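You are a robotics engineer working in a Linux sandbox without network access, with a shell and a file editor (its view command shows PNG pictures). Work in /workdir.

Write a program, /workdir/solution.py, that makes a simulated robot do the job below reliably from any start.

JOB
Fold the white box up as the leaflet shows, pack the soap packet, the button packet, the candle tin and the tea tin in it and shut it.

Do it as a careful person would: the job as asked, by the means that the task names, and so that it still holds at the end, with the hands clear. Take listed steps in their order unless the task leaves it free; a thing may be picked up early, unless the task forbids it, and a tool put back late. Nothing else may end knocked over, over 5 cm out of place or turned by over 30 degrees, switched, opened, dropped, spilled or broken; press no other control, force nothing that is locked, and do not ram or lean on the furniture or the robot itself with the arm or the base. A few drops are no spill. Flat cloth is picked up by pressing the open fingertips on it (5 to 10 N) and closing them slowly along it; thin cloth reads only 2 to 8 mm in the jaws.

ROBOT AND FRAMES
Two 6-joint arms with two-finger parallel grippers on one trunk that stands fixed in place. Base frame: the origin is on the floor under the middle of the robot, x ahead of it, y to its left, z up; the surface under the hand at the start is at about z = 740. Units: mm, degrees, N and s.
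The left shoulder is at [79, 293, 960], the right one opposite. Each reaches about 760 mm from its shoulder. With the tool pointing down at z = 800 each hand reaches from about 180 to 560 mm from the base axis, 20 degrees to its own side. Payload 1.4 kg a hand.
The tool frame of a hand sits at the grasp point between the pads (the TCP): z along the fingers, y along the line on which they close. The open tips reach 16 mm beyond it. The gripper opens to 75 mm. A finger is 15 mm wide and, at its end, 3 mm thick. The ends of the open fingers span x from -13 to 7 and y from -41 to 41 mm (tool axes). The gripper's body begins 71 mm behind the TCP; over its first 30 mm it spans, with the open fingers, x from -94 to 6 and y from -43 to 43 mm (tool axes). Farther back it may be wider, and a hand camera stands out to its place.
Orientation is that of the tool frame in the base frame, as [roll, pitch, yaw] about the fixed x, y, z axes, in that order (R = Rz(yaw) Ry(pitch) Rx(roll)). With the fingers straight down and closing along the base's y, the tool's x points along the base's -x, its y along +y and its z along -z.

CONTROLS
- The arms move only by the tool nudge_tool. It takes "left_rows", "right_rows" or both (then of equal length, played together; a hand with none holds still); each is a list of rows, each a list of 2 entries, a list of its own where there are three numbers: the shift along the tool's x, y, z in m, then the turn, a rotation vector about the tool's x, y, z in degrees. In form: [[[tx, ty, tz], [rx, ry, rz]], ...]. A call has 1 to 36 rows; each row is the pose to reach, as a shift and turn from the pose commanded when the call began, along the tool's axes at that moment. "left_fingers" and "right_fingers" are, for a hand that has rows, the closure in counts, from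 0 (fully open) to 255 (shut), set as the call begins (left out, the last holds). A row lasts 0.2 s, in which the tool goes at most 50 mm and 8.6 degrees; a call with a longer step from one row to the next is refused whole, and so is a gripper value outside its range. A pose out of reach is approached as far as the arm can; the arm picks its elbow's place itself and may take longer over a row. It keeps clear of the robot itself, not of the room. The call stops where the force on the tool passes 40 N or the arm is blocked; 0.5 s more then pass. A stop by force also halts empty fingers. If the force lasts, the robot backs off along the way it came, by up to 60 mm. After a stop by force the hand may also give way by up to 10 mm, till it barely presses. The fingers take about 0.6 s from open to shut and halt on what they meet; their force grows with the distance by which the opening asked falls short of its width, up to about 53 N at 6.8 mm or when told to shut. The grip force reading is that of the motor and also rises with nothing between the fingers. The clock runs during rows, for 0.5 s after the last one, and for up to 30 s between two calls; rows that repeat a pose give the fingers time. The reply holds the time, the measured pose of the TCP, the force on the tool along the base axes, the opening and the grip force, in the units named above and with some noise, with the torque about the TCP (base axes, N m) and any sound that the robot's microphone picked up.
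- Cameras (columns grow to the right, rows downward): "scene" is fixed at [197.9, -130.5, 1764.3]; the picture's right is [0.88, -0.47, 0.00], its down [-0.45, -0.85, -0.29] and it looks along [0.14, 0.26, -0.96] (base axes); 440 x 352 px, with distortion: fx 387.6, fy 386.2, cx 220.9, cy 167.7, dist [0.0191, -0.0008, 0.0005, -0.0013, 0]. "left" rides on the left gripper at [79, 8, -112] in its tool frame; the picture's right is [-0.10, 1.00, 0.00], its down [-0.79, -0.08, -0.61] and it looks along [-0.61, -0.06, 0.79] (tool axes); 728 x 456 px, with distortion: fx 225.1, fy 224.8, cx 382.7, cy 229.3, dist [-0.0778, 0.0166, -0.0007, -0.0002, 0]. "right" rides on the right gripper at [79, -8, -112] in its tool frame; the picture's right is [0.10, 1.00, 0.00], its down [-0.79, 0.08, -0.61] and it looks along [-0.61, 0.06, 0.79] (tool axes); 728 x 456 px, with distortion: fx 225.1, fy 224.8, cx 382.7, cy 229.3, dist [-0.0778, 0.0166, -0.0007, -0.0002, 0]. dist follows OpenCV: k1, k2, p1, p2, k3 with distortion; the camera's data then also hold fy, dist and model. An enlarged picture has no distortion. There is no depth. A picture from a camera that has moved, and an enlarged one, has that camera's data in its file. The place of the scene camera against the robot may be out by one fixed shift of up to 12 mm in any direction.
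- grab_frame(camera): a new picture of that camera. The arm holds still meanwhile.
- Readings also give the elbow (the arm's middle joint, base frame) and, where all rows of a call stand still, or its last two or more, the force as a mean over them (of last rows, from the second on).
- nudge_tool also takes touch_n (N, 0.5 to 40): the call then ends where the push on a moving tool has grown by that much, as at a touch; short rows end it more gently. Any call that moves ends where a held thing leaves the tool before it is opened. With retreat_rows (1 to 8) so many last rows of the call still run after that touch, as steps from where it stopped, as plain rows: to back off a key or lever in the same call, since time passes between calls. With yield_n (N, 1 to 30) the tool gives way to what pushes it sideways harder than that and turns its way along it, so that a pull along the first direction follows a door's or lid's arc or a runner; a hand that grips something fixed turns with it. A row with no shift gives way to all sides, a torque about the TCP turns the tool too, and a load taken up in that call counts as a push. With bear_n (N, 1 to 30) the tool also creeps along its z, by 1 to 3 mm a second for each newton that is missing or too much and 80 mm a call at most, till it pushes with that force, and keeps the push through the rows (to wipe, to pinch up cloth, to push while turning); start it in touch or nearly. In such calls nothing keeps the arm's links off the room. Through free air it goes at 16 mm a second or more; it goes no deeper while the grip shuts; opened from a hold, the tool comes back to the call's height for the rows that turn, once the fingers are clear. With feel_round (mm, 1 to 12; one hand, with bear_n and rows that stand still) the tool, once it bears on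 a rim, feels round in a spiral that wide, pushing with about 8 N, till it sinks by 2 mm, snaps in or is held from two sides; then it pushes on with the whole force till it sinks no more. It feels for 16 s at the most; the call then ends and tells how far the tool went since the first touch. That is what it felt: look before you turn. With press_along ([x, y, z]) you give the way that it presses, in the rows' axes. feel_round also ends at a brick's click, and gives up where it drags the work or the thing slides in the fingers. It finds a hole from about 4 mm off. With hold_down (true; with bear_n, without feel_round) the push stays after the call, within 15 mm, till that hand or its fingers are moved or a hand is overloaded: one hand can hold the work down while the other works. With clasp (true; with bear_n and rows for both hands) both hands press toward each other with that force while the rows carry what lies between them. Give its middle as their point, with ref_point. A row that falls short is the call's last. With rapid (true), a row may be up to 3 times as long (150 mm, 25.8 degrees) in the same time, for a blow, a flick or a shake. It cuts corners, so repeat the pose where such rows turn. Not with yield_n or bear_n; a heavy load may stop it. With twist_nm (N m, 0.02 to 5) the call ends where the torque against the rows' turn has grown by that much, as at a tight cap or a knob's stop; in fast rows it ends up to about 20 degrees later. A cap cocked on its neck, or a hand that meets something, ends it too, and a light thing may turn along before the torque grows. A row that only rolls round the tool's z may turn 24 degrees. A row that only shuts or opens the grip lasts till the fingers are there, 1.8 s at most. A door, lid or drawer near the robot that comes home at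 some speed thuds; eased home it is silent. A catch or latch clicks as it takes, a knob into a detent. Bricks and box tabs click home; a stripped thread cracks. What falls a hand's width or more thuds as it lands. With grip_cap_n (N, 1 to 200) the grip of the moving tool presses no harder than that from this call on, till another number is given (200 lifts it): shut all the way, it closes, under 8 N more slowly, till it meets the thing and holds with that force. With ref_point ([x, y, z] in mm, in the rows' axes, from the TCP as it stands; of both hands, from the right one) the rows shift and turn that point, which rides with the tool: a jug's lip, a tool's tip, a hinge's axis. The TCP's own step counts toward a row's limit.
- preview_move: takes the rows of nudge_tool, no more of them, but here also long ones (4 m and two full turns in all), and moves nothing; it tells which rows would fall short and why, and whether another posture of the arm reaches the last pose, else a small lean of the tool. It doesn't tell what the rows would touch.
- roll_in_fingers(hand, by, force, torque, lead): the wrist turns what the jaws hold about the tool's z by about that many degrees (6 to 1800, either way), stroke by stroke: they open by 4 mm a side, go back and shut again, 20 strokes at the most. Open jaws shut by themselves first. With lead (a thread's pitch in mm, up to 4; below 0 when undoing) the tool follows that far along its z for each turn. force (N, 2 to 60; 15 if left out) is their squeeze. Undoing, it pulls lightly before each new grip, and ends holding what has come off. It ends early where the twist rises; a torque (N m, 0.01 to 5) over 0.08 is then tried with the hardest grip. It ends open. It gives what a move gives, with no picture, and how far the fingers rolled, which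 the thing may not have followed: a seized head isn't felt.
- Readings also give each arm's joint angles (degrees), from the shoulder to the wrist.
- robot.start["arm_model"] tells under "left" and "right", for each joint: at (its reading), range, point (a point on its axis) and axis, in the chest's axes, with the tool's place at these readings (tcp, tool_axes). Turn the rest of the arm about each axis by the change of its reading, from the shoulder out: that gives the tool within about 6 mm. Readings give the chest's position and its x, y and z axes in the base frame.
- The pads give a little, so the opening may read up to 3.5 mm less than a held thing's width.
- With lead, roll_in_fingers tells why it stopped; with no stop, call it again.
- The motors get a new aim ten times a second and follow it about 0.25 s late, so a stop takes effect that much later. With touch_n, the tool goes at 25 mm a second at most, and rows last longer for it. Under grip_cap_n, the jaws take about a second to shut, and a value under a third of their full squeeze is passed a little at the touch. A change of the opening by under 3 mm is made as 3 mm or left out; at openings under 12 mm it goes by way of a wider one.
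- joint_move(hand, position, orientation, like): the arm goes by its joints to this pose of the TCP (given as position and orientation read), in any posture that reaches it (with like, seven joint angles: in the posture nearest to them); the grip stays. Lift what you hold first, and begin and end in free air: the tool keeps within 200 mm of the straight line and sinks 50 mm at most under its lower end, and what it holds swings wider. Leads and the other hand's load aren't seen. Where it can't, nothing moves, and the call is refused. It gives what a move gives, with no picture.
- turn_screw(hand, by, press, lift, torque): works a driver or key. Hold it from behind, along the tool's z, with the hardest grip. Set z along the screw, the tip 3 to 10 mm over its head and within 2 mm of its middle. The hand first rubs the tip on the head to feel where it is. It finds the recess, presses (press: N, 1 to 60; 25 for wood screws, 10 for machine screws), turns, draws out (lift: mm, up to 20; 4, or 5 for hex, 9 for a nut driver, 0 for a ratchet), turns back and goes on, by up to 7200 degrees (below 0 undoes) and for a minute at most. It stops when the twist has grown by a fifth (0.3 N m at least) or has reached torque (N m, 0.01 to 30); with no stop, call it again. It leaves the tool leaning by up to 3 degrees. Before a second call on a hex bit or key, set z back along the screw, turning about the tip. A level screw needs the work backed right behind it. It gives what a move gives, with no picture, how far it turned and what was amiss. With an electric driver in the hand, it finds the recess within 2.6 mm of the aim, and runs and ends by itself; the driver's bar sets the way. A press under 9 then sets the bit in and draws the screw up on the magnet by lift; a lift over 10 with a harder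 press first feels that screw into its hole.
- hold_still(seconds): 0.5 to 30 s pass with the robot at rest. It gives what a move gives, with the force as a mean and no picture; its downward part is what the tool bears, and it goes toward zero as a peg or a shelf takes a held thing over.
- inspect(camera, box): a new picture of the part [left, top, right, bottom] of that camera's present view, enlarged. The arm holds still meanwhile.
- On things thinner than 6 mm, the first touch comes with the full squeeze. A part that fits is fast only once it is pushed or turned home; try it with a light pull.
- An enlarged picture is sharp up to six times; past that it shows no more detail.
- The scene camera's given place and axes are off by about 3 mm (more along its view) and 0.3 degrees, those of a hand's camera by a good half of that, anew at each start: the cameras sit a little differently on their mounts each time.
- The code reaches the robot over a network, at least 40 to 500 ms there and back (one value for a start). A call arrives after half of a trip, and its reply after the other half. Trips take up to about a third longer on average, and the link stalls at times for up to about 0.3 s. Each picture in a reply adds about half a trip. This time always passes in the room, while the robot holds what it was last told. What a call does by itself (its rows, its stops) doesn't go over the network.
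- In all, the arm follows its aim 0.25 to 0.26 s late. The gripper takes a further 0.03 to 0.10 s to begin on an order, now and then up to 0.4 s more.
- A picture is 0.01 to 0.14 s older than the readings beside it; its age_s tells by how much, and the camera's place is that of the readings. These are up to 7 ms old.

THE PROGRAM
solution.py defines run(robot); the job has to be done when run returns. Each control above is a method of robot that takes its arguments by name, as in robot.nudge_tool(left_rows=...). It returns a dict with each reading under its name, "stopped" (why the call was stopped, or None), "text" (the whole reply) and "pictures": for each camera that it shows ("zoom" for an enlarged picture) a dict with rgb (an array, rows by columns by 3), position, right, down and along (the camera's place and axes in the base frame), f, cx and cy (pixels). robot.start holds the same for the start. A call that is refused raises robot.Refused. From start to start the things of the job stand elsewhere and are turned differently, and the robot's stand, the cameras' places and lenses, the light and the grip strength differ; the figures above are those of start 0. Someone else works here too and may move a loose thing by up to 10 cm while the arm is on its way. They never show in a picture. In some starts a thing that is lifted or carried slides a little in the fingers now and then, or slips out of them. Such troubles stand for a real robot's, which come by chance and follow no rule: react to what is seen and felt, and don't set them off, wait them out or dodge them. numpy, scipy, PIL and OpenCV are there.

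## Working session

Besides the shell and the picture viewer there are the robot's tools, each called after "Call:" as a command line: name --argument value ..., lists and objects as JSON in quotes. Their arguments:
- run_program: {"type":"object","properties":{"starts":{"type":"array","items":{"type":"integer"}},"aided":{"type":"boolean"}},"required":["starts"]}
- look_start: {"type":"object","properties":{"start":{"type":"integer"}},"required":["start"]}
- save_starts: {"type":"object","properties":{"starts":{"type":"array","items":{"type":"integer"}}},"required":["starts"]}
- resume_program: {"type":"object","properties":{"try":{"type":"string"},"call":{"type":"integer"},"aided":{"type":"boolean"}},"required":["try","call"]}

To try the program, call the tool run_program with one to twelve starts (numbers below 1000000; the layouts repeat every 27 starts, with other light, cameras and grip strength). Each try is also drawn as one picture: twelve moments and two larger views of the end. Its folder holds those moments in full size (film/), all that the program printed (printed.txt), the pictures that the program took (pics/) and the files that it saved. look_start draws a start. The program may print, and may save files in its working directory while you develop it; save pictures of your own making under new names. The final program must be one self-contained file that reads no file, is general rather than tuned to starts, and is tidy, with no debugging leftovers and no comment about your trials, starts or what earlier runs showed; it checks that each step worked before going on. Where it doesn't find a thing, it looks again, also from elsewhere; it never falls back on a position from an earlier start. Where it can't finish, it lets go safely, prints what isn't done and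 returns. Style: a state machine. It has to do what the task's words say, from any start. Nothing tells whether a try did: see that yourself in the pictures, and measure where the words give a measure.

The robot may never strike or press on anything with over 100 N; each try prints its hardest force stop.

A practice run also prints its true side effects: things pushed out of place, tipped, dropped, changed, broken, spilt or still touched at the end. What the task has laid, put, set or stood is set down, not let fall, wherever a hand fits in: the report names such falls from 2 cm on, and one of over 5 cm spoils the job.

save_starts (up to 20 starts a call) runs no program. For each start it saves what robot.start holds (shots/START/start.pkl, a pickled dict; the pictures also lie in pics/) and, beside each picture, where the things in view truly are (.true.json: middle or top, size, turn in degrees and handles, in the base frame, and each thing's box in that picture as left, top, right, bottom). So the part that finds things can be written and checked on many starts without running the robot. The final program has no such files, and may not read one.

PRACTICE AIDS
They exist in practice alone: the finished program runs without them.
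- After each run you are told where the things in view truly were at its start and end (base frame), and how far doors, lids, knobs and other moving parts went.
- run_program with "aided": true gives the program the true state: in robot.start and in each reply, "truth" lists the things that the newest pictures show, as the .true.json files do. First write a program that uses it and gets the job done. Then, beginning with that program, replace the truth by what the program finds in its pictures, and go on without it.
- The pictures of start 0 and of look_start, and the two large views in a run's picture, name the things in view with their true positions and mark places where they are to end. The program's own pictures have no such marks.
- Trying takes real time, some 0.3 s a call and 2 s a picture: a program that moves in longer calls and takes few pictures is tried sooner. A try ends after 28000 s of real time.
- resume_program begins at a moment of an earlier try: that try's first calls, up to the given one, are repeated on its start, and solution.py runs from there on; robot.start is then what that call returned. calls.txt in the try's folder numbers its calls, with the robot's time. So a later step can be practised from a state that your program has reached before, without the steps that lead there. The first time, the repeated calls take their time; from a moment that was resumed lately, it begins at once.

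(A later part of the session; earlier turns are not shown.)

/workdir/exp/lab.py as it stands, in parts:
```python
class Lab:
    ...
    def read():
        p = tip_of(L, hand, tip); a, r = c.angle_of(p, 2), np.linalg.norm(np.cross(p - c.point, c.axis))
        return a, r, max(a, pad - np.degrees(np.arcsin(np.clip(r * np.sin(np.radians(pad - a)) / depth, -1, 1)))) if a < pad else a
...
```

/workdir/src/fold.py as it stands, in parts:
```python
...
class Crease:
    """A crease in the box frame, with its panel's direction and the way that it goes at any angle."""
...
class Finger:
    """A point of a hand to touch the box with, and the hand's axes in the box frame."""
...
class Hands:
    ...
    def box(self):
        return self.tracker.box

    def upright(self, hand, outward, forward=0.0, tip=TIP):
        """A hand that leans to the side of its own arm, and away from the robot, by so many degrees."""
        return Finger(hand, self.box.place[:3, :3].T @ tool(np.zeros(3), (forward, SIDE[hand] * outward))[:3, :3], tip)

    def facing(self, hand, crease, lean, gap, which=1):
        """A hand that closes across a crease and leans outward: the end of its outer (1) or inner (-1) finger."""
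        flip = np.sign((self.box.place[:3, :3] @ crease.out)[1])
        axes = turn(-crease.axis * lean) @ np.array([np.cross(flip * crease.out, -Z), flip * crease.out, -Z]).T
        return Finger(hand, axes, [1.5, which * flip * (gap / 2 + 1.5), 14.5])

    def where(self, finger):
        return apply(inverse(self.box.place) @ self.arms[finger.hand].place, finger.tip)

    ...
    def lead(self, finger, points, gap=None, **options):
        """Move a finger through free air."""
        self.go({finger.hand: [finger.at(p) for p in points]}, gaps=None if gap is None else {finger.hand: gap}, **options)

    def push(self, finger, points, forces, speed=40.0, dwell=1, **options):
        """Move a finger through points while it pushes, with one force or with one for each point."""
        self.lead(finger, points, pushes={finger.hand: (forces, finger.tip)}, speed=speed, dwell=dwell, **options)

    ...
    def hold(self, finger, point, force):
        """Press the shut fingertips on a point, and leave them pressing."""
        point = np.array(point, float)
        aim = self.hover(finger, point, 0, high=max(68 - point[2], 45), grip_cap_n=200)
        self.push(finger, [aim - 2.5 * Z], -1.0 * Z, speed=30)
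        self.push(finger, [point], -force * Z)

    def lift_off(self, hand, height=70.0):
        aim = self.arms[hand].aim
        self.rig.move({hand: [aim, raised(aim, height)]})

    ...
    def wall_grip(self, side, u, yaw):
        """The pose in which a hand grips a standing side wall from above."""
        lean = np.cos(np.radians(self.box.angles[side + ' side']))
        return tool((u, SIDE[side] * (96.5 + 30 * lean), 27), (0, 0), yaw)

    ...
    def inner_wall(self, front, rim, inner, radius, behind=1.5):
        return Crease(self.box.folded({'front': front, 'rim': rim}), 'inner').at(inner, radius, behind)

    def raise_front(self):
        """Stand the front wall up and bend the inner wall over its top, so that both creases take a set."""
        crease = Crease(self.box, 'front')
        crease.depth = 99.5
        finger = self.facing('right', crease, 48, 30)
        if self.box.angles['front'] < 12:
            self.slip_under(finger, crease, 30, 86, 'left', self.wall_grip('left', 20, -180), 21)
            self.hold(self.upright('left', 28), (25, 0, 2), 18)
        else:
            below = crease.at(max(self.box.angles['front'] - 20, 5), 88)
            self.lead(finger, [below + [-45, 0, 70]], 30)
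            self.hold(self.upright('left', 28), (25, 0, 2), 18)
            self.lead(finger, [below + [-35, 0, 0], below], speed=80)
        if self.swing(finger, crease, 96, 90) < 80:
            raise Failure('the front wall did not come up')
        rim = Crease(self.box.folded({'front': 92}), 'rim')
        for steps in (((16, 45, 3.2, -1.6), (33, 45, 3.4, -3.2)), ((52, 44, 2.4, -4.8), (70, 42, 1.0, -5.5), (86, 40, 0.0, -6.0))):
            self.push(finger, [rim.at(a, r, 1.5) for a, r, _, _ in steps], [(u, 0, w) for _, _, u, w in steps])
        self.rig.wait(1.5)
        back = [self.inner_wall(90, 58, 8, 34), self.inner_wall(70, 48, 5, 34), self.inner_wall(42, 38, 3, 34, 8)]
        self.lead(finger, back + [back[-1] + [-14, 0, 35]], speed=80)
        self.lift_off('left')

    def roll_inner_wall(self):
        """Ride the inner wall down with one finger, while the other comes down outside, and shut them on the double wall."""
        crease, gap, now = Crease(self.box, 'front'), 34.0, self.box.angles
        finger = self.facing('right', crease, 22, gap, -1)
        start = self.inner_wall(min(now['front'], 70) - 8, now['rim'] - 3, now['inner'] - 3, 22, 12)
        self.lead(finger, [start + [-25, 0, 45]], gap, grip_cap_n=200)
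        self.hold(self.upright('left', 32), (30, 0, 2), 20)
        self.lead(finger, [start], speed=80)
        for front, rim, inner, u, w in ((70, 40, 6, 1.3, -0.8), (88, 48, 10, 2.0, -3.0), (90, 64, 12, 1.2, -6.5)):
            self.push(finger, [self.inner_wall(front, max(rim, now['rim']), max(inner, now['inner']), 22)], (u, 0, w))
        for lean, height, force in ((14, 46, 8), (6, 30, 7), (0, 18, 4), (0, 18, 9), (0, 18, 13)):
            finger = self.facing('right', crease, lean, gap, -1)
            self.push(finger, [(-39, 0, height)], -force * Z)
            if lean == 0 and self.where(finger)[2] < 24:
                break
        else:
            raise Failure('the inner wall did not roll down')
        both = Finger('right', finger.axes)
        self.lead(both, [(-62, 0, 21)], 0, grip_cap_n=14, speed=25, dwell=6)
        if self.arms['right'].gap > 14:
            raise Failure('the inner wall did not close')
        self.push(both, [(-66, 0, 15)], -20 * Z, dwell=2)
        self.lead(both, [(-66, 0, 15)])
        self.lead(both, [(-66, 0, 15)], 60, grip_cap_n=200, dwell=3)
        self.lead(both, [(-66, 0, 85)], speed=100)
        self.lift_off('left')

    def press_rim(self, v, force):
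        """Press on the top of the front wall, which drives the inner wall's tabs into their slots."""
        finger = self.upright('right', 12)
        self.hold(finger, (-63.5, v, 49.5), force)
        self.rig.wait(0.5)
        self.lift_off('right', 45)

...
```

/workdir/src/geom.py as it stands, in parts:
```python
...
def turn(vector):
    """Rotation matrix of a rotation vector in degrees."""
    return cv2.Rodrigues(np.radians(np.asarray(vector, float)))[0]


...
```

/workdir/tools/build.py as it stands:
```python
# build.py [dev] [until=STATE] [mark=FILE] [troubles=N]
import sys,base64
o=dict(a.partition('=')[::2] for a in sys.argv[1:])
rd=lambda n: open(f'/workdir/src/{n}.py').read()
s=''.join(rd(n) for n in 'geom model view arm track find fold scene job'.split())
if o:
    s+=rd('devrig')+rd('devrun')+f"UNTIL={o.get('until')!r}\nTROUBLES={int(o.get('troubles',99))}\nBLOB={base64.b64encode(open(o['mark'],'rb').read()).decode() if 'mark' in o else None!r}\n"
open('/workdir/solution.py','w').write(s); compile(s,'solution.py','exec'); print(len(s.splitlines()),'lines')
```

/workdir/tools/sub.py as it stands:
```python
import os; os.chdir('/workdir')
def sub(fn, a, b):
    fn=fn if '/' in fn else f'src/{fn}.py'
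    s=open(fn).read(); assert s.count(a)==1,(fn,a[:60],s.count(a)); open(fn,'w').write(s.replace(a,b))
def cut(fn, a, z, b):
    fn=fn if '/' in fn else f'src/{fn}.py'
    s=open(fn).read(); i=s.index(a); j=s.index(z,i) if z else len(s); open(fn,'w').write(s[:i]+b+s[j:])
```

```bash
cd /workdir && awk -F'[][]' '$2>500' runs/051*/fine.txt | cut -c1-150 | head -48; ls runs/051*/pics | tail -30 | tr '\n' ' '
```

```text
[504] go (337, 5, 90) | r [-165.6   -0.9   95.4] F [ 0.7 -0.1 -1.2] g34 
[506] go (337, 5, 90) | l [29.9 -2.7 13.3] F [-0.6  0.4 -0.4] g0 
[508] go (344, 4, 90) RS=90 RFE=88 | l [30.5  0.2  1.5] F [-1.2  0.1 -2.1] g0 
[510] go (344, 4, 90) | l [33.6  0.5 -2.5] F [  0.1   0.3 -18.6] g0 
[512] go (344, 4, 90) | r [-142.4   -1.3   51.8] F [ 1.   0.  -2.2] g34 
[514] go (344, 4, 90) front=74 LFE=86 RFE=89 | r [-77.6   0.5  72.6] F [ 1.1  0.3 -0.5] g34 
[516] go (344, 4, 90) rim=44 inner=4 front=91 LFE=97 RFE=90 | r [-51.7   0.4  66.7] F [ 2.   0.  -2.9] g34 
[518] go (344, 4, 90) rim=62 inner=8 LFE=99 LS=83 | r [-47.    0.1  58.2] F [ 2.2  0.1 -6.8] g34 
[520] go (344, 4, 90) rim=98 inner=10 LFE=94 LS=91 | r [-45.5  -0.4  42.3] F [ 0.6  0.3 -7.4] g34 
[522] go (344, 4, 90) inner=24 LFE=92 | r [-37.1  -0.8  31.8] F [-0.5 -0.1 -7.5] g34 
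[524] go (344, 4, 90) inner=34 LFE=91 | r [-35.5  -1.   24.6] F [-0.3 -0.2 -6.6] g34 
[526] go (344, 4, 90) inner=47 | r [-37.3  -1.5  11.1] F [-1.3 -0.1 -5.7] g34 
[528] go (344, 4, 89) inner=63 front=89 rim=96 LFE=90 | r [-59.7  -0.1   6.8] F [-1.3 -0.1  6.8] g25 
[564] go (345, -115, 91) RS=80 RFE=84 RBE=73 inner=33 rim=56 front=52 LFE=84 LS=80 | r [ -25.7 -103.    71.6] F [-0.2 -0.2 -1.2] g40 
[566] go (345, -115, 91) | r [ -25.4 -103.1   30.2] F [-0.2 -0.2 -1.1] g40 
[568] grip (350, -115, 91) RS=89 RFE=87 | r [ -26.1 -100.5   27.8] F [-0.1 -0.4 -0.5] g2 
[570] shif (344, -2, 91) flap=1 | r [ -27.6 -102.1   27.7] F [-0.1  0.3  0.1] g2 
[572] grip (344, -1, 91) RS=80 RFE=84 | r [ -26.  -103.3   28.7] F [-0.1  0.1 -0.3] g36 
[574] lift (344, -1, 91) | r [ -27.5 -101.4   70.2] F [0.2 0.1 1.4] g36 
[580] go (344, -1, 91) | r [-140.6    0.4  103.8] F [ 0.8  0.2 -1.2] g33 
[582] go (344, -1, 91) | l [30.8 -2.7 15. ] F [-1.2  0.4 -1.3] g0 
[584] go (351, -3, 90) RS=87 RFE=85 | l [30.3 -0.4  3.1] F [-1.7  0.3 -2.9] g0 
[586] go (352, -3, 90) RS=90 RFE=87 | l [34.   1.2 -2.6] F [  0.1   0.4 -18.6] g0 
[588] go (352, -3, 90) | r [-116.5   -0.6   58.5] F [ 0.3  0.3 -1. ] g33 
[590] go (352, -3, 90) rim=61 front=66 RFE=88 | r [-59.    1.2  60.6] F [ 0.9 -0.  -1. ] g33 
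[592] go (352, -3, 90) rim=55 front=78 LFE=92 | r [-47.1   0.7  60.1] F [ 5.2 -0.1 -7.7] g33 
[594] go (352, -3, 90) | r [-47.7   0.2  58.8] F [  5.4  -0.1 -12.1] g33 
[596] go (352, -3, 90) rim=60 inner=37 LFE=94 LS=83 | r [-46.  -0.  54.] F [  2.8   0.1 -12.8] g33 
[598] go (352, -3, 90) rim=72 inner=41 front=73 LFE=88 LS=88 | r [-49.3  -0.1  47. ] F [  3.8   0.  -16.1] g33 
[600] go (352, -3, 90) rim=70 inner=48 front=74 LS=90 | r [-48.   -0.2  44.2] F [  3.5  -0.1 -16.3] g33 
[602] go (352, -3, 90) rim=69 inner=50 | r [-48.2  -0.   43.1] F [  3.6  -0.  -20.9] g33 
[604] go (352, -3, 90) | r [-48.2   0.   42.2] F [  3.5   0.1 -24.4] g33 
471_right.json 471_right.png 489_left.json 489_left.png 490_right.json 490_right.png 544_left.json 544_left.png 545_right.json 545_right.png 585_left.json 585_left.png 586_right.json 586_right.png 589_left.json 589_left.png 590_right.json 590_right.png 594_left.json 594_left.png 595_right.json 595_right.png 604_left.json 604_left.png 605_right.json 605_right.png 623_left.json 623_left.png 624_right.json 624_right.png 
```

```bash
cd /workdir && cat > /tmp/p.py <<'EOF'
exec(open('/workdir/tools/sub.py').read())
cut('fold',"    def roll_inner_wall(self):","    def press_rim",'''    def roll_inner_wall(self):
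        """Ride the inner wall down with one finger, while the other comes down outside, and shut them on the double wall."""
        crease, gap, now = Crease(self.box, 'front'), 34.0, self.box.angles
        if now['rim'] + now['inner'] < 70:
            lean, steps = 22, ((70, 40, 6, 1.3, -0.8), (88, 48, 10, 2.0, -3.0), (90, 64, 12, 1.2, -6.5))
        else:
            lean, steps = 42, ((70, 40, 6, 2.5, -0.8), (90, 48, 10, 5.0, -1.5))
        finger = self.facing('right', crease, lean, gap, -1)
        start = self.inner_wall(min(now['front'], 70) - 8, now['rim'] - 3, now['inner'] - 3, 22, 12)
        self.lead(finger, [start + [-25, 0, 45]], gap, grip_cap_n=200)
        self.hold(self.upright('left', 32), (25, 25, 2), 20)
        self.lead(finger, [start], speed=80)
        for front, rim, inner, u, w in steps:
            self.push(finger, [self.inner_wall(front, max(rim, now['rim']), max(inner, now['inner']), 22)], (u, 0, w))
        inward = 3.0 * (lean > 30)
        for lean, height, force in ((0.64 * lean, 46, 8), (0.27 * lean, 30, 7), (0, 18, 4), (0, 18, 9), (0, 18, 13)):
            finger = self.facing('right', crease, lean, gap, -1)
            self.push(finger, [(-39, 0, height)], (inward * (lean > 0), 0, -force))
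            if lean == 0 and self.where(finger)[2] < 22:
                break
        both, wall = Finger('right', finger.axes), np.array([-64.0, 0, 16])
        for force in (28, 40) * (self.where(finger)[2] < 26):
            self.lead(both, [wall], 0, grip_cap_n=force, speed=25, dwell=6)
            if self.arms['right'].gap < 14:
                self.push(both, [wall], -20 * Z, dwell=2)
                break
        self.lead(both, [wall + 6 * Z])
        self.lead(both, [wall + 6 * Z], 75, grip_cap_n=200, dwell=3)
        self.lead(both, [wall + 85 * Z - 15 * X], speed=100)
        self.lift_off('left')

''')
sub('fold',"""self.wall_grip('left', 20, -180), 21)
            self.hold(self.upright('left', 28), (25, 0, 2), 18)""","""self.wall_grip('left', 20, -180), 21)
            self.hold(self.upright('left', 28), (22, 25, 2), 18)""")
sub('fold',"self.hold(self.upright('left', 28), (25, 0, 2), 18)","self.hold(self.upright('left', 28), (22, 25, 2), 18)")
sub('fold',"for force in (28, 40) * (self.where(finger)[2] < 26):","for force in (28, 40) if self.where(finger)[2] < 26 else ():")
EOF
python3 /tmp/p.py; ls runs/051*/mark* | tr '\n' ' '; python3 tools/build.py dev troubles=1 mark=runs/051_start108/mark_445.pkl
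```

```text
runs/051_start108/mark_0.pkl runs/051_start108/mark_127.pkl runs/051_start108/mark_145.pkl runs/051_start108/mark_163.pkl runs/051_start108/mark_185.pkl runs/051_start108/mark_234.pkl runs/051_start108/mark_256.pkl runs/051_start108/mark_28.pkl runs/051_start108/mark_305.pkl runs/051_start108/mark_323.pkl runs/051_start108/mark_327.pkl runs/051_start108/mark_352.pkl runs/051_start108/mark_377.pkl runs/051_start108/mark_402.pkl runs/051_start108/mark_427.pkl runs/051_start108/mark_445.pkl runs/051_start108/mark_498.pkl runs/051_start108/mark_538.pkl runs/051_start108/mark_556.pkl runs/051_start108/mark_574.pkl runs/051_start108/mark_61.pkl runs/051_start108/mark_614.pkl runs/051_start108/mark_94.pkl 1985 lines
```

Call:
resume_program --try "051_start108" --call 445 --aided true

```text
start 108: the program ran to its end; ended at 632 s after 211 calls; force stops 0; side effects: none; picture: runs/052_start108/film.png
truly, at the start (base frame, mm): white box middle [374.0, 25.0, 741.0], turned -63.0 degrees; soap packet middle [230.0, 236.0, 749.0], turned 63.0 degrees; white box inside top [375.0, 26.0, 743.0], turned -63.0 degrees; button packet middle [376.0, -193.0, 749.0], turned 106.0 degrees; candle tin middle [347.0, 270.0, 750.0], turned 125.0 degrees; tea tin middle [483.0, -263.0, 750.0], turned -11.0 degrees; white box right front ear middle [343.0, -125.0, 741.0], turned to -0.0 degrees (shut 90.0, open 0.0); white box left side middle [319.0, 132.0, 741.0], turned to 0.0 degrees (shut 90.0, open 0.0); white box left front ear middle [235.0, 89.0, 741.0], turned to -0.0 degrees (shut 90.0, open 0.0); white box inner wall middle [243.0, -41.0, 741.0], turned to -0.0 degrees (shut 90.0, open 0.0); white box wall top middle [267.0,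 -29.0, 741.0], turned to -0.0 degrees (shut 90.0, open 0.0); white box left back ear middle [402.0, 174.0, 741.0], turned to 0.0 degrees (shut 90.0, open 0.0); white box front wall middle [291.0, -17.0, 741.0], turned to -0.0 degrees (shut 90.0, open 0.0); white box right side middle [428.0, -82.0, 741.0], turned to 0.0 degrees (shut 90.0, open 0.0); white box back wall middle [456.0, 67.0, 741.0], turned to -0.0 degrees (shut 90.0, open 0.0); white box left lid wing middle [487.0, 206.0, 741.0], turned to 0.0 degrees (shut 90.0, open 0.0)
truly, at the end (base frame, mm): white box middle [338.0, 3.0, 742.0], turned 0.0 degrees; soap packet middle [272.0, 346.0, 749.0], turned 0.0 degrees; white box inside top [338.0, 4.0, 743.0], turned 0.0 degrees; button packet middle [399.0, -313.0, 749.0], turned 180.0 degrees; candle tin middle [371.0, 346.0, 750.0], turned 128.0 degrees; tea tin middle [483.0, -263.0, 750.0], turned -11.0 degrees; white box wall top middle [338.0, -94.0, 783.0], turned to 49.1 degrees (shut 90.0, open 0.0); white box inner wall middle [338.0, -71.0, 792.0], turned to 62.7 degrees (shut 90.0, open 0.0); white box right back ear middle [410.0, 68.0, 768.0], turned to 91.1 degrees (shut 90.0, open 0.0); white box left back ear middle [265.0, 68.0, 768.0], turned to 90.4 degrees (shut 90.0, open 0.0); white box front wall middle [338.0, -81.0, 760.0], turned to 53.0 degrees (shut 90.0, open 0.0); white box back wall middle [337.0, 95.0, 742.0], turned to -0.0 degrees (shut 90.0, open 0.0); white box right front ear middle [408.0, -66.0, 768.0], turned to 83.8 degrees (shut 90.0, open 0.0); white box left front ear middle [268.0, -66.0, 768.0], turned to 84.7 degrees (shut 90.0, open 0.0); white box right side middle [437.0, 3.0, 765.0], turned to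 83.3 degrees (shut 90.0, open 0.0); white box left side middle [238.0, 2.0, 765.0], turned to 83.1 degrees (shut 90.0, open 0.0)
truly, parts that move: white box right front ear turns from 90 (shut) to 0 (open) degrees: -0 at the start, -2 to 146.6 on the way, 83.8 at the end; white box left side turns from 90 (shut) to 0 (open) degrees: 0 at the start, 0 to 134.9 on the way, 83.1 at the end; white box left front ear turns from 90 (shut) to 0 (open) degrees: -0 at the start, -1.3 to 148.5 on the way, 84.7 at the end; white box inner wall turns from 90 (shut) to 0 (open) degrees: -0 at the start, -0 to 110.2 on the way, 62.7 at the end; white box wall top turns from 90 (shut) to 0 (open) degrees: -0 at the start, -0 to 96.5 on the way, 49.1 at the end; white box left back ear turns from 90 (shut) to 0 (open) degrees: 0 at the start, -1.3 to 161.1 on the way, 90.4 at the end; white box front wall turns from 90 (shut) to 0 (open) degrees: -0 at the start, -0 to 94.2 on the way, 53 at the end; white box right side turns from 90 (shut) to 0 (open) degrees: 0 at the start, 0 to 135.3 on the way, 83.3 at the end
Trouble while trying to fold the front wall and roll the inner wall in: could not roll the inner wall in in 4 tries
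Not done: fold the front wall and roll the inner wall in; press the tabs home; fold the lid's wings; fold the lid's flap; raise the lid; pack the things; shut the box
```

```bash
cd /workdir && grep look runs/052*/log.txt | cut -c1-120; awk -F'[][]' '$2>502' runs/052*/fine.txt | cut -c1-130 | head -38
```

```text
[449]     look 0.85 (340,-2,89) err(-3,-1,0) 
[502]     look 0.83 (335,2,90) err(-2,-2,-0) front=52/52 rim=35/31 inner=-1/2
[540]     look 0.78 (335,2,90) err(-2,-2,-0) front=53/52 rim=43/35 inner=4/12
[578]     look 0.69 (335,2,90) err(-3,-2,-0) front=53/53 rim=80/50 inner=27/60
[614]     look 0.74 (336,1,90) err(-2,-2,0) front=53/53 rim=77/49 inner=31/62
[650]     look 0.69 (336,0,90) err(-2,-3,0) front=53/53 rim=84/49 inner=24/63
[504] go (337, 4, 90) | r [-164.9   -0.4   95.9] F [ 0.5  0.1 -0.9] g34 
[506] go (337, 4, 90) | l [26.2 20.6 13.4] F [-1.1  0.3 -1.1] g0 
[508] go (337, 4, 90) | l [25.6 27.3  1.5] F [-1.7  0.2 -2.7] g0 
[510] go (337, 4, 90) | l [28.7 27.7 -2. ] F [ -0.1   0.1 -19. ] g0 
[512] go (337, 4, 90) | r [-141.8   -1.3   52.3] F [ 0.6  0.3 -1.8] g34 
[514] go (337, 4, 90) front=73 RFE=86 LFE=86 | r [-77.6  -0.2  72.3] F [ 1.2  0.1 -0.7] g34 
[516] go (337, 4, 90) rim=41 inner=3 front=92 RFE=98 LFE=98 | r [-50.7   0.7  67.4] F [ 1.7  0.1 -2.9] g34 
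[518] go (337, 4, 90) rim=43 inner=10 | r [-48.9   0.4  63.4] F [ 3.9  0.  -9.8] g34 
[520] go (337, 4, 90) rim=61 inner=16 RFE=105 LS=83 LFE=105 RS=83 | r [-44.   -0.2  54.7] F [  2.6  -0.1 -13.2] g34 
[522] go (337, 4, 90) rim=62 inner=18 | r [-43.1  -0.3  53. ] F [  3.5  -0.3 -18.2] g34 
[524] go (337, 4, 90) inner=23 LS=84 RS=84 | r [-42.2  -0.5  51.7] F [  3.4  -0.3 -19.2] g34 
[526] go (337, 4, 90) inner=28 | r [-42.9  -0.2  49.5] F [  3.4  -0.3 -23.4] g34 
[528] go (337, 4, 90) inner=30 LS=85 RS=85 | r [-43.    0.1  48. ] F [  3.4  -0.3 -26.7] g34 
[530] go (337, 4, 90) rim=64 inner=28 | r [-60.4  -0.1  48.8] F [  1.6  -0.9 -12.8] g34 
[532] go (337, 4, 90) rim=61 inner=22 RFE=97 LFE=98 | r [-65.2   1.1  55.6] F [  2.6  -0.8 -16.2] g75 
[534] go (337, 4, 90) inner=12 rim=35 LS=80 front=52 LFE=85 RFE=84 RS=80 | r [-79.2   3.   97.9] F [-0.  -0.3  1.4] g75 
[536] lift (337, 4, 90) | l [24.7 27.  68.4] F [ 1.4 -0.2  1.6] g0 
[542] go (337, 4, 90) | r [-158.9    0.3  101.8] F [ 0.8 -0.  -1.6] g34 
[544] go (337, 4, 90) | l [26.8 22.4 14.2] F [-2.   0.1 -2. ] g0 
[546] go (337, 4, 90) | l [25.7 26.5  1.7] F [-2.   0.1 -3.1] g0 
[548] go (337, 4, 90) | l [29.  26.9 -2.2] F [ -0.1   0.2 -18.9] g0 
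[550] go (337, 4, 90) | r [-135.7   -1.3   56.4] F [ 0.7  0.1 -1.6] g34 
[552] go (337, 4, 90) rim=36 front=70 RFE=85 | r [-75.    0.4  72.3] F [ 0.9 -0.  -0.6] g34 
[554] go (337, 4, 90) rim=44 inner=15 front=86 RFE=91 LFE=91 RS=80 | r [-51.1   0.7  67.1] F [ 1.8  0.  -3. ] g34 
[556] go (337, 4, 90) rim=51 inner=23 front=90 RFE=97 LFE=97 LS=82 RS=82 | r [-44.5   0.5  58.8] F [ 1.4  0.  -6.6] g34 
[558] go (337, 4, 90) rim=62 inner=29 RFE=98 LFE=98 LS=85 RS=85 | r [-41.7   0.1  50.6] F [  1.2  -0.1 -10.8] g34 
[560] go (337, 4, 90) rim=61 inner=39 | r [-41.1  -0.   47. ] F [  2.3  -0.4 -15.3] g34 
[562] go (337, 4, 90) inner=45 front=88 rim=96 RFE=90 LFE=90 LS=90 RS=90 | r [-36.7   1.8  18.4] F [-0.9 -0.5 -3.9] g34 
[564] go (337, 4, 90) inner=68 rim=92 | r [-60.7   2.7  16.6] F [-0.7 -0.6 -0.2] g20 
[566] go (337, 4, 90) inner=76 front=90 rim=86 LS=89 RS=89 | r [-60.5   3.   16.8] F [-0.8 -0.7 -0.3] g18 
[568] go (338, 4, 90) inner=109 rim=71 | r [-63.9   3.1  18.3] F [-0.3 -0.5  1.5] g9 
[570] go (338, 4, 90) rim=70 | r [-64.3   2.2  20.3] F [-0.2 -0.4  0.7] g75 
[572] go (338, 4, 90) | r [-78.3   2.3  97.2] F [-0.3 -0.4  1.7] g75 
[574] lift (338, 4, 90) inner=60 rim=50 front=53 LS=82 RFE=84 LFE=84 RS=82 | l [26.7 26.8 67.1] F [ 1.5 -0.1  1.9] g0 
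[580] go (338, 4, 90) | r [-124.6   -0.8   97.1] F [ 0.4  0.1 -0.4] g35 
[582] go (338, 4, 90) | l [26.3 22.3 14.1] F [-1.4  0.3 -1.4] g0 
[584] go (338, 3, 90) | l [26.4 26.2  1.7] F [-1.8  0.3 -3. ] g0 
[586] go (338, 3, 90) | l [29.2 26.4 -2. ] F [ -0.2   0.2 -19. ] g0 
```

```bash
cd /workdir && cat > /tmp/p.py <<'EOF'
exec(open('/workdir/tools/sub.py').read())
cut('fold',"    def roll_inner_wall(self):","    def press_rim",'''    def roll_inner_wall(self):
        """Ride the inner wall down with one finger, while the other comes down outside, and shut them on the double wall."""
        crease, gap, now = Crease(self.box, 'front'), 34.0, self.box.angles
        steep, forces = (22, ((1.3, 0, -0.8), (1.6, 0, -3))) if now['rim'] + now['inner'] < 70 else (42, ((2.5, 0, -0.8), (4, 0, -1.5)))
        finger = self.facing('right', crease, steep, gap, -1)
        start = self.inner_wall(min(now['front'], 70) - 8, now['rim'] - 3, now['inner'] - 3, 24, 12)
        self.lead(finger, [start + [-25, 0, 45]], gap, grip_cap_n=200)
        self.hold(self.upright('left', 32), (25, 25, 2), 20)
        self.lead(finger, [start], speed=80)
        self.push(finger, [self.inner_wall(front, max(rim, now['rim']), max(inner, now['inner']), 24)
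                           for front, rim, inner in ((70, 40, 6), (88, 46, 8))], forces)
        # A wall that is pushed past upright wedges the sides apart, so ease it back while pressing down.
        for inward, down in ((0, 6), (-1, 8), (-2, 9), (-3, 10), (-1, 11), (1, 12), (-2, 13), (-4, 14), (0, 15)):
            u, _, w = self.where(finger)
            if w < 45:
                break
            finger = self.facing('right', crease, np.interp(w, (45, 67), (0.5 * steep, steep)), gap, -1)
            self.push(finger, [(min(u + 0.3 * (w - 48), -41), 0, w - 6)], (inward, 0, -down), dwell=2)
        for lean, height, force in ((6, 30, 7), (0, 18, 4), (0, 18, 8), (0, 18, 12)):
            if 22 < self.where(finger)[2] < 45:
                finger = self.facing('right', crease, lean, gap, -1)
                self.push(finger, [(-39, 0, height)], -force * Z)
        both, wall = Finger('right', finger.axes), np.array([-64.0, 0, 16])
        if self.where(finger)[2] < 26:
            self.latch(both, wall)
        self.lead(both, [wall + 6 * Z])
        self.lead(both, [wall + 6 * Z], 75, grip_cap_n=200, dwell=3)
        self.lead(both, [wall + 85 * Z - 15 * X], speed=100)
        self.lift_off('left')

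    def latch(self, both, wall):
        """Squeeze the double wall shut, lifting its tabs over the floor, then rub the inner wall down into the slots."""
        for lift in (3, 5, 7):
            self.push(both, [wall], lift * Z, gap=0, grip_cap_n=40, speed=25, dwell=7)
            if self.arms['right'].gap < 13:
                self.push(both, [wall], -8 * Z, grip_cap_n=12)
                self.push(both, [wall - 4 * Z], -24 * Z, dwell=5)
                return

''')
EOF
python3 /tmp/p.py; python3 tools/build.py dev troubles=0 until=wings mark=runs/052_start108/mark_498.pkl
```

```text
1993 lines
```

Call:
resume_program --try "052_start108" --call 498 --aided true

```text
start 108: the program ran to its end; ended at 644 s after 180 calls; force stops 0; side effects: none; picture: runs/053_start108/film.png
truly, at the start (base frame, mm): white box middle [374.0, 25.0, 741.0], turned -63.0 degrees; soap packet middle [230.0, 236.0, 749.0], turned 63.0 degrees; white box inside top [375.0, 26.0, 743.0], turned -63.0 degrees; button packet middle [376.0, -193.0, 749.0], turned 106.0 degrees; candle tin middle [347.0, 270.0, 750.0], turned 125.0 degrees; tea tin middle [483.0, -263.0, 750.0], turned -11.0 degrees; white box right front ear middle [343.0, -125.0, 741.0], turned to -0.0 degrees (shut 90.0, open 0.0); white box left side middle [319.0, 132.0, 741.0], turned to 0.0 degrees (shut 90.0, open 0.0); white box left front ear middle [235.0, 89.0, 741.0], turned to -0.0 degrees (shut 90.0, open 0.0); white box inner wall middle [243.0, -41.0, 741.0], turned to -0.0 degrees (shut 90.0, open 0.0); white box wall top middle [267.0, -29.0, 741.0], turned to -0.0 degrees (shut 90.0, open 0.0); white box left back ear middle [402.0, 174.0, 741.0], turned to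 0.0 degrees (shut 90.0, open 0.0); white box front wall middle [291.0, -17.0, 741.0], turned to -0.0 degrees (shut 90.0, open 0.0); white box right side middle [428.0, -82.0, 741.0], turned to 0.0 degrees (shut 90.0, open 0.0); white box back wall middle [456.0, 67.0, 741.0], turned to -0.0 degrees (shut 90.0, open 0.0); white box left lid wing middle [487.0, 206.0, 741.0], turned to 0.0 degrees (shut 90.0, open 0.0)
truly, at the end (base frame, mm): white box middle [338.0, 2.0, 742.0], turned 0.0 degrees; soap packet middle [272.0, 346.0, 749.0], turned 0.0 degrees; white box inside top [338.0, 3.0, 743.0], turned 0.0 degrees; button packet middle [399.0, -313.0, 749.0], turned 180.0 degrees; candle tin middle [371.0, 346.0, 750.0], turned 128.0 degrees; tea tin middle [483.0, -263.0, 750.0], turned -11.0 degrees; white box inner wall middle [338.0, -83.0, 806.0], turned to 8.1 degrees (shut 90.0, open 0.0); white box wall top middle [338.0, -95.0, 782.0], turned to 56.3 degrees (shut 90.0, open 0.0); white box right back ear middle [412.0, 67.0, 769.0], turned to 91.1 degrees (shut 90.0, open 0.0); white box left back ear middle [263.0, 67.0, 769.0], turned to 90.3 degrees (shut 90.0, open 0.0); white box front wall middle [338.0, -82.0, 760.0], turned to 52.5 degrees (shut 90.0, open 0.0); white box back wall middle [338.0, 95.0, 742.0], turned to 0.0 degrees (shut 90.0, open 0.0); white box right front ear middle [410.0, -67.0, 770.0], turned to 83.4 degrees (shut 90.0, open 0.0); white box left front ear middle [266.0, -67.0, 770.0], turned to 84.5 degrees (shut 90.0, open 0.0); white box right side middle [438.0, 2.0, 765.0], turned to 80.4 degrees (shut 90.0, open 0.0); white box left side middle [237.0, 2.0, 765.0], turned to 80.1 degrees (shut 90.0, open 0.0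)
truly, parts that move: white box right front ear turns from 90 (shut) to 0 (open) degrees: -0 at the start, -0 to 116 on the way, 83.4 at the end; white box left side turns from 90 (shut) to 0 (open) degrees: 0 at the start, 0 to 91.9 on the way, 80.1 at the end; white box left front ear turns from 90 (shut) to 0 (open) degrees: -0 at the start, -0 to 115.8 on the way, 84.5 at the end; white box inner wall turns from 90 (shut) to 0 (open) degrees: -0 at the start, -0 to 22.8 on the way, 8.1 at the end; white box wall top turns from 90 (shut) to 0 (open) degrees: -0 at the start, -0 to 97.3 on the way, 56.3 at the end; white box left back ear turns from 90 (shut) to 0 (open) degrees: 0 at the start, 0 to 90.4 on the way, 90.3 at the end; white box front wall turns from 90 (shut) to 0 (open) degrees: -0 at the start, -0 to 94.2 on the way, 52.5 at the end; white box right side turns from 90 (shut) to 0 (open) degrees: 0 at the start, 0 to 91.8 on the way, 80.4 at the end
Trouble while trying to fold the front wall and roll the inner wall in: could not roll the inner wall in in 4 tries
Not done: fold the front wall and roll the inner wall in; press the tabs home; fold the lid's wings; fold the lid's flap; raise the lid; pack the things; shut the box
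```

```bash
cd /workdir && grep look runs/053*/log.txt | cut -c1-120; awk -F'[][]' '$2>511' runs/053*/fine.txt | cut -c1-130 | head -36
```

```text
[502]     look 0.84 (335,2,90) err(-2,-2,-0) front=52/52 rim=35/31 inner=-1/2
[548]     look 0.80 (335,1,90) err(-2,-3,-0) front=52/52 rim=57/56 inner=1/1
[590]     look 0.79 (335,1,90) err(-2,-3,-0) front=52/52 rim=56/56 inner=3/1
[632]     look 0.80 (336,0,90) err(-2,-2,-0) front=52/52 rim=58/56 inner=1/1
[672]     look 0.79 (335,-1,90) err(-3,-3,-0) front=53/52 rim=62/56 inner=3/8
[512] go (338, 4, 90) | r [-142.3   -1.7   54.2] F [ 1.1  0.  -2.2] g34 
[514] go (338, 4, 90) rim=40 inner=3 front=91 RFE=97 LFE=97 | r [-52.2   1.   69.2] F [ 1.7  0.1 -2.9] g34 
[516] go (338, 4, 90) rim=44 inner=6 RFE=99 LFE=99 | r [-51.6   1.1  63.3] F [ 1.7  0.1 -7.3] g34 
[518] go (338, 4, 90) rim=51 inner=8 RFE=101 LFE=100 RS=81 | r [-53.4   0.5  58.7] F [  0.8   0.2 -10. ] g34 
[520] go (338, 4, 90) rim=60 RFE=103 LS=82 LFE=103 RS=82 | r [-52.5   0.4  55.6] F [ -0.8  -0.1 -11.1] g35 
[522] go (338, 4, 90) rim=70 LS=84 RS=84 | r [-53.2   0.2  52.5] F [ -1.9  -0.1 -12.3] g35 
[524] go (338, 4, 90) rim=72 inner=9 RFE=104 LS=85 LFE=104 RS=85 | r [-51.2   0.6  50.9] F [ -0.7  -0.4 -13.3] g35 
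[526] go (338, 4, 90) | r [-50.6   0.8  50.7] F [  1.8  -0.5 -15.3] g34 
[528] go (338, 4, 90) rim=96 front=88 RFE=98 LFE=98 LS=92 RS=92 | r [-53.1   1.2  44.7] F [ -1.4  -0.2 -14.2] g35 
[530] go (338, 4, 90) | r [-50.6   0.3  44.8] F [  3.7  -0.1 -15.6] g34 
[532] go (338, 4, 90) | r [-49.8   0.3  44.3] F [  3.9   0.  -16.8] g34 
[534] go (338, 4, 90) inner=10 | r [-50.1   0.5  43.8] F [  3.8   0.1 -20.5] g34 
[536] go (338, 4, 90) | r [-50.4   0.5  43.1] F [  3.7   0.1 -24.3] g34 
[538] go (337, 4, 90) LFE=97 | r [-67.1   0.8  43.9] F [  2.1  -0.4 -10.8] g34 
[540] go (337, 4, 90) rim=97 front=91 RFE=94 LFE=94 LS=91 | r [-63.2  -1.1  35.5] F [ 0.7 -0.  -6.3] g75 
[542] go (337, 4, 90) inner=1 rim=56 LS=80 front=52 RFE=84 LFE=84 RS=80 | r [-77.8   2.3  97.1] F [-0.4 -0.3  1.8] g75 
[544] lift (337, 4, 90) | l [25.5 27.  67.8] F [ 1.4 -0.2  1.8] g0 
[550] go (337, 4, 90) | r [-152.6   -1.6  105.7] F [ 0.9  0.2 -1.2] g35 
[552] go (337, 4, 90) | l [26.  22.1 13.9] F [-1.   0.4 -1. ] g0 
[554] go (337, 4, 90) | l [26.5 26.3  1.7] F [-2.1  0.2 -3.1] g0 
[556] go (337, 4, 90) | l [29.4 26.5 -2.2] F [ -0.5   0.1 -19.2] g0 
[558] go (337, 4, 90) | r [-129.8   -1.1   60.9] F [ 0.8  0.1 -1.7] g35 
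[560] go (337, 4, 90) rim=68 inner=3 front=82 RFE=95 LFE=95 | r [-48.1   0.9  63.8] F [ 1.9 -0.1 -2.8] g35 
[562] go (337, 4, 90) rim=79 inner=5 front=81 RFE=97 LFE=97 LS=83 RS=83 | r [-47.5   0.3  56.9] F [ 0.5  0.2 -6.3] g35 
[564] go (337, 4, 90) rim=96 inner=7 front=78 RFE=94 LFE=95 LS=90 RS=90 | r [-49.2   0.   47.7] F [-0.9  0.2 -7.3] g35 
[566] go (337, 4, 90) inner=9 | r [-49.9  -0.3  46.7] F [ -1.3  -0.2 -11.8] g35 
[568] go (337, 4, 90) rim=95 inner=10 | r [-50.3  -0.2  46.1] F [ -2.3  -0.2 -13. ] g35 
[570] go (337, 4, 90) | r [-49.7   0.2  45.8] F [ -0.6  -0.3 -13.8] g35 
[572] go (337, 4, 90) inner=12 | r [-48.7   0.5  46.1] F [  1.3  -0.4 -14.9] g35 
[574] go (337, 4, 90) rim=94 inner=13 | r [-48.6   1.3  45.3] F [ -1.5  -0.2 -15.6] g35 
[576] go (337, 4, 90) | r [-50.4   0.6  44.8] F [ -3.2  -0.2 -17.4] g36 
[578] go (337, 4, 90) rim=93 inner=14 front=79 RFE=95 LFE=96 | r [-46.7   0.1  45.6] F [  2.9  -0.2 -15.4] g35 
[580] go (337, 4, 90) | r [-63.6   1.1  43. ] F [  2.3  -0.6 -10.7] g35 
[582] go (337, 4, 90) rim=83 inner=5 front=87 LFE=97 LS=87 RS=88 | r [-64.3   1.1  48. ] F [  2.9  -0.7 -13.2] g75 
[584] go (337, 4, 90) inner=1 rim=56 LS=80 front=52 RFE=83 LFE=84 RS=80 | r [-78.3   2.4  98. ] F [-0.4 -0.4  1.3] g75 
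[586] lift (337, 4, 90) | l [26.5 27.  68.2] F [ 0.8 -0.2  1.3] g0 
```

```bash
cd /workdir && awk -F'[][]' '$2>587' runs/052*/fine.txt | cut -c1-130 | head -11; cat > /tmp/p.py <<'EOF'
exec(open('/workdir/tools/sub.py').read())
cut('fold',"        crease, gap, now = Crease(self.box, 'front'), 34.0","        both, wall = Finger('right'",'''        crease, now, top = Crease(self.box, 'front'), self.box.angles, np.array([-69.2, 0, 48.4])
        steep, gap, radius, inward = (22, 46, 37, 1.8) if now['rim'] + now['inner'] < 80 else (42, 34, 24, 4.0)
        finger = self.facing('right', crease, steep, gap, -1)
        start = self.inner_wall(min(now['front'], 70) - 8, now['rim'] - 3, now['inner'] - 3, radius, 12)
        self.lead(finger, [start + [-25, 0, 35]], gap, grip_cap_n=200)
        self.hold(self.upright('left', 32), (25, 25, 2), 20)
        self.lead(finger, [start], speed=80)
        self.push(finger, [self.inner_wall(front, max(rim, now['rim']), max(inner, now['inner']), radius)
                           for front, rim, inner in ((70, 40, 6), (88, 46, 8))], [(0.7 * inward, 0, -0.8), (inward, 0, -2)])
        # A wall that is pushed past upright wedges the sides apart, so ease it back while pressing down.
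        for inward, down in ((1.5, 4), (0.8, 6), (0, 7), (-1, 9), (-2, 11), (0, 13), (-2, 15)):
            goal = top + turn(16 * Y) @ (self.where(finger) * [1, 0, 1] - top)
            finger = self.facing('right', crease, np.interp(goal[2], (35, 70), (10, steep)), gap, -1)
            self.push(finger, [goal], (inward, 0, -down))
            if self.where(finger)[2] < 41:
                break
        for lean, height, force in ((6, 29, 7), (0, 18, 5), (0, 18, 8), (0, 18, 12)):
            if 22 < self.where(finger)[2] < 45:
                finger = self.facing('right', crease, lean, 34, -1)
                self.push(finger, [(-38, 0, height)], -force * Z, gap=34)
''')
EOF
python3 /tmp/p.py; python3 tools/build.py dev troubles=0 until=wings mark=runs/052_start108/mark_498.pkl
```

```text
[588] go (338, 3, 90) | r [-102.2   -0.5   51.4] F [ 1.  -0.1 -0.9] g35 
[590] go (338, 3, 90) rim=47 inner=59 front=66 RFE=92 LFE=93 | r [-58.2  -0.7  56.4] F [ 3.8 -0.  -2.3] g35 
[592] go (338, 3, 90) rim=44 front=91 RFE=96 LFE=96 LS=83 | r [-43.4  -0.4  51.6] F [ 8.1 -0.2 -4.6] g34 
[594] go (338, 3, 90) rim=42 inner=76 RFE=93 LFE=93 RS=84 | r [-39.8  -0.5  41.8] F [ 1.7  0.1 -6.1] g34 
[596] go (338, 3, 90) rim=45 inner=86 front=89 RFE=91 LFE=91 LS=85 | r [-36.1  -1.1  32. ] F [ 2.5  0.  -7.3] g34 
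[598] go (338, 3, 90) inner=87 front=88 rim=60 RFE=89 LFE=89 LS=87 RS=87 | r [-37.8  -1.   13.5] F [-0.9  0.1 -1.7] g34 
[600] go (338, 3, 90) inner=110 front=90 rim=70 LS=88 RS=88 | r [-65.6  -0.1  12. ] F [0.2 0.  1.6] g8 
[602] go (338, 3, 90) | r [-66.4  -0.2   9. ] F [ -0.    0.2 -17. ] g8 
[604] go (338, 3, 90) | r [-65.6   0.8  12.3] F [-0.2  0.   4.3] g8 
[606] go (338, 3, 90) inner=108 | r [-64.8   0.3  17.5] F [0.  0.1 2. ] g75 
[608] go (338, 3, 90) | r [-79.3   1.6  96.9] F [ 0.1 -0.2  1.7] g75 
1993 lines
```

Call:
resume_program --try "052_start108" --call 498 --aided true

```text
start 108: the program ran to its end; ended at 633 s after 166 calls; force stops 0; side effects: none; picture: runs/054_start108/film.png
truly, at the start (base frame, mm): white box middle [374.0, 25.0, 741.0], turned -63.0 degrees; soap packet middle [230.0, 236.0, 749.0], turned 63.0 degrees; white box inside top [375.0, 26.0, 743.0], turned -63.0 degrees; button packet middle [376.0, -193.0, 749.0], turned 106.0 degrees; candle tin middle [347.0, 270.0, 750.0], turned 125.0 degrees; tea tin middle [483.0, -263.0, 750.0], turned -11.0 degrees; white box right front ear middle [343.0, -125.0, 741.0], turned to -0.0 degrees (shut 90.0, open 0.0); white box left side middle [319.0, 132.0, 741.0], turned to 0.0 degrees (shut 90.0, open 0.0); white box left front ear middle [235.0, 89.0, 741.0], turned to -0.0 degrees (shut 90.0, open 0.0); white box inner wall middle [243.0, -41.0, 741.0], turned to -0.0 degrees (shut 90.0, open 0.0); white box wall top middle [267.0, -29.0, 741.0], turned to -0.0 degrees (shut 90.0, open 0.0); white box left back ear middle [402.0, 174.0, 741.0], turned to 0.0 degrees (shut 90.0, open 0.0); white box front wall middle [291.0, -17.0, 741.0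], turned to -0.0 degrees (shut 90.0, open 0.0); white box right side middle [428.0, -82.0, 741.0], turned to 0.0 degrees (shut 90.0, open 0.0); white box back wall middle [456.0, 67.0, 741.0], turned to -0.0 degrees (shut 90.0, open 0.0); white box left lid wing middle [487.0, 206.0, 741.0], turned to 0.0 degrees (shut 90.0, open 0.0)
truly, at the end (base frame, mm): white box middle [338.0, 2.0, 742.0], turned 0.0 degrees; soap packet middle [272.0, 346.0, 749.0], turned 0.0 degrees; white box inside top [338.0, 4.0, 743.0], turned 0.0 degrees; button packet middle [399.0, -313.0, 749.0], turned 180.0 degrees; candle tin middle [371.0, 346.0, 750.0], turned 128.0 degrees; tea tin middle [483.0, -263.0, 750.0], turned -11.0 degrees; white box inner wall middle [338.0, -82.0, 796.0], turned to 47.3 degrees (shut 90.0, open 0.0); white box wall top middle [338.0, -100.0, 778.0], turned to 48.8 degrees (shut 90.0, open 0.0); white box right back ear middle [412.0, 68.0, 769.0], turned to 91.1 degrees (shut 90.0, open 0.0); white box left back ear middle [263.0, 67.0, 769.0], turned to 90.4 degrees (shut 90.0, open 0.0); white box front wall middle [338.0, -84.0, 758.0], turned to 44.7 degrees (shut 90.0, open 0.0); white box back wall middle [337.0, 95.0, 742.0], turned to 0.0 degrees (shut 90.0, open 0.0); white box right front ear middle [410.0, -67.0, 770.0], turned to 83.4 degrees (shut 90.0, open 0.0); white box left front ear middle [266.0, -67.0, 770.0], turned to 84.2 degrees (shut 90.0, open 0.0); white box right side middle [438.0, 3.0, 765.0], turned to 80.4 degrees (shut 90.0, open 0.0); white box left side middle [237.0, 2.0, 765.0], turned to 80.1 degrees (shut 90.0, open 0.0)
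truly, parts that move: white box right front ear turns from 90 (shut) to 0 (open) degrees: -0 at the start, -0 to 129.7 on the way, 83.4 at the end; white box left side turns from 90 (shut) to 0 (open) degrees: 0 at the start, 0 to 89.6 on the way, 80.1 at the end; white box left front ear turns from 90 (shut) to 0 (open) degrees: -0 at the start, -0 to 126.2 on the way, 84.2 at the end; white box inner wall turns from 90 (shut) to 0 (open) degrees: -0 at the start, -0 to 87.6 on the way, 47.3 at the end; white box wall top turns from 90 (shut) to 0 (open) degrees: -0 at the start, -0 to 89.2 on the way, 48.8 at the end; white box left back ear turns from 90 (shut) to 0 (open) degrees: 0 at the start, 0 to 90.4 on the way, 90.4 at the end; white box front wall turns from 90 (shut) to 0 (open) degrees: -0 at the start, -0 to 95 on the way, 44.7 at the end; white box right side turns from 90 (shut) to 0 (open) degrees: 0 at the start, 0 to 89.6 on the way, 80.4 at the end
Trouble while trying to fold the front wall and roll the inner wall in: could not roll the inner wall in in 4 tries
Not done: fold the front wall and roll the inner wall in; press the tabs home; fold the lid's wings; fold the lid's flap; raise the lid; pack the things; shut the box
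```

```bash
cd /workdir && grep look runs/054*/log.txt | cut -c1-120; awk -F'[][]' '$2>511' runs/054*/fine.txt | cut -c1-130 | head -26
```

```text
[502]     look 0.83 (335,2,90) err(-2,-2,-0) front=52/52 rim=35/31 inner=-1/2
[544]     look 0.68 (335,1,90) err(-3,-3,-0) front=52/53 rim=85/49 inner=8/47
[582]     look 0.77 (335,1,90) err(-3,-2,0) front=46/45 rim=84/49 inner=8/47
[620]     look 0.75 (335,-0,90) err(-3,-3,0) front=47/47 rim=86/49 inner=7/47
[658]     look 0.76 (336,-0,90) err(-2,-2,0) front=45/45 rim=78/49 inner=15/47
[512] go (338, 4, 90) | r [-152.6   -2.1   64.1] F [ 1.1  0.1 -2.1] g46 
[514] go (338, 4, 90) inner=4 rim=41 front=92 RFE=98 LFE=98 | r [-41.4   0.9  77.4] F [ 2.1  0.1 -1.9] g46 
[516] go (338, 4, 90) inner=11 rim=44 RFE=99 LFE=99 | r [-37.    0.8  71.5] F [ 2.7 -0.  -5.7] g46 
[518] go (338, 4, 90) rim=58 inner=12 RFE=103 LS=82 LFE=103 RS=82 | r [-32.9   0.1  62. ] F [ 1.  -0.2 -6.4] g46 
[520] go (338, 4, 90) inner=22 LS=83 RS=83 | r [-31.5   0.2  55.6] F [ 0.7 -0.1 -9.1] g46 
[522] go (338, 4, 90) rim=62 inner=34 LS=85 RS=85 | r [-31.6   0.3  48. ] F [ -0.7  -0.1 -10.5] g46 
[524] go (338, 4, 90) rim=89 front=88 inner=52 RFE=89 LFE=89 LS=89 RS=89 | r [-44.1   1.2  24.8] F [-2.   0.6 -6.4] g46 
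[526] go (338, 4, 90) inner=54 rim=87 | r [-38.3   1.3  21.5] F [-1.7 -0.1 -3.3] g35 
[528] go (338, 4, 90) inner=76 | r [-61.9   1.3  17.9] F [-0.1 -0.3  2. ] g18 
[530] go (338, 4, 90) inner=80 rim=85 | r [-61.6   1.3  18.3] F [-0.2 -0.4  3.8] g17 
[532] go (338, 4, 90) inner=83 rim=82 | r [-61.3   1.2  18.9] F [-0.2 -0.5  5.4] g16 
[534] go (338, 4, 90) inner=88 front=89 rim=80 | r [-62.4   1.4  18.5] F [-0.7 -0.3  1.6] g16 
[536] go (338, 4, 90) inner=47 front=53 rim=49 RFE=83 LFE=84 LS=80 RS=80 | r [-61.3   0.3  21.5] F [-0.4 -0.2  0.3] g75 
[538] go (338, 4, 90) | r [-77.1   2.4  98.3] F [-0.5 -0.4  1.3] g75 
[540] lift (338, 4, 90) | l [26.4 26.6 68.2] F [ 0.6 -0.3  1.1] g0 
[546] go (338, 4, 90) | r [-129.7   -1.6   90.4] F [ 1.  -0.  -0.9] g34 
[548] go (338, 4, 90) | l [25.7 21.5 14. ] F [-1.4  0.2 -1.4] g0 
[550] go (338, 3, 90) | l [26.2 26.3  1.6] F [-1.7  0.2 -2.9] g0 
[552] go (338, 3, 90) | l [28.9 27.1 -2.4] F [  0.4   0.3 -18.5] g0 
[554] go (338, 3, 90) | r [-106.4   -1.6   56.2] F [ 1.1  0.2 -1.4] g34 
[556] go (338, 3, 90) rim=40 inner=44 front=95 RFE=127 LFE=124 | r [-40.6   0.4  72.4] F [ 11.6  -1.2 -10.3] g34 
[558] go (338, 3, 90) LS=79 | r [-38.    0.2  68.4] F [ 4.2 -0.3 -7.1] g34 
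[560] go (338, 3, 90) RFE=119 LFE=120 | r [-37.6   0.2  65.5] F [  4.3  -0.3 -10.2] g34 
[562] go (338, 3, 90) front=93 RFE=113 LFE=118 | r [-37.5   0.3  63.9] F [  3.6  -0.3 -11.6] g34 
[564] go (338, 3, 90) front=92 RFE=106 LFE=110 | r [-38.8   0.3  62.4] F [  3.   -0.2 -13.8] g34 
[566] go (338, 3, 90) front=86 RFE=93 LFE=96 | r [-43.1   0.3  61. ] F [  2.7  -0.  -16.4] g34 
```

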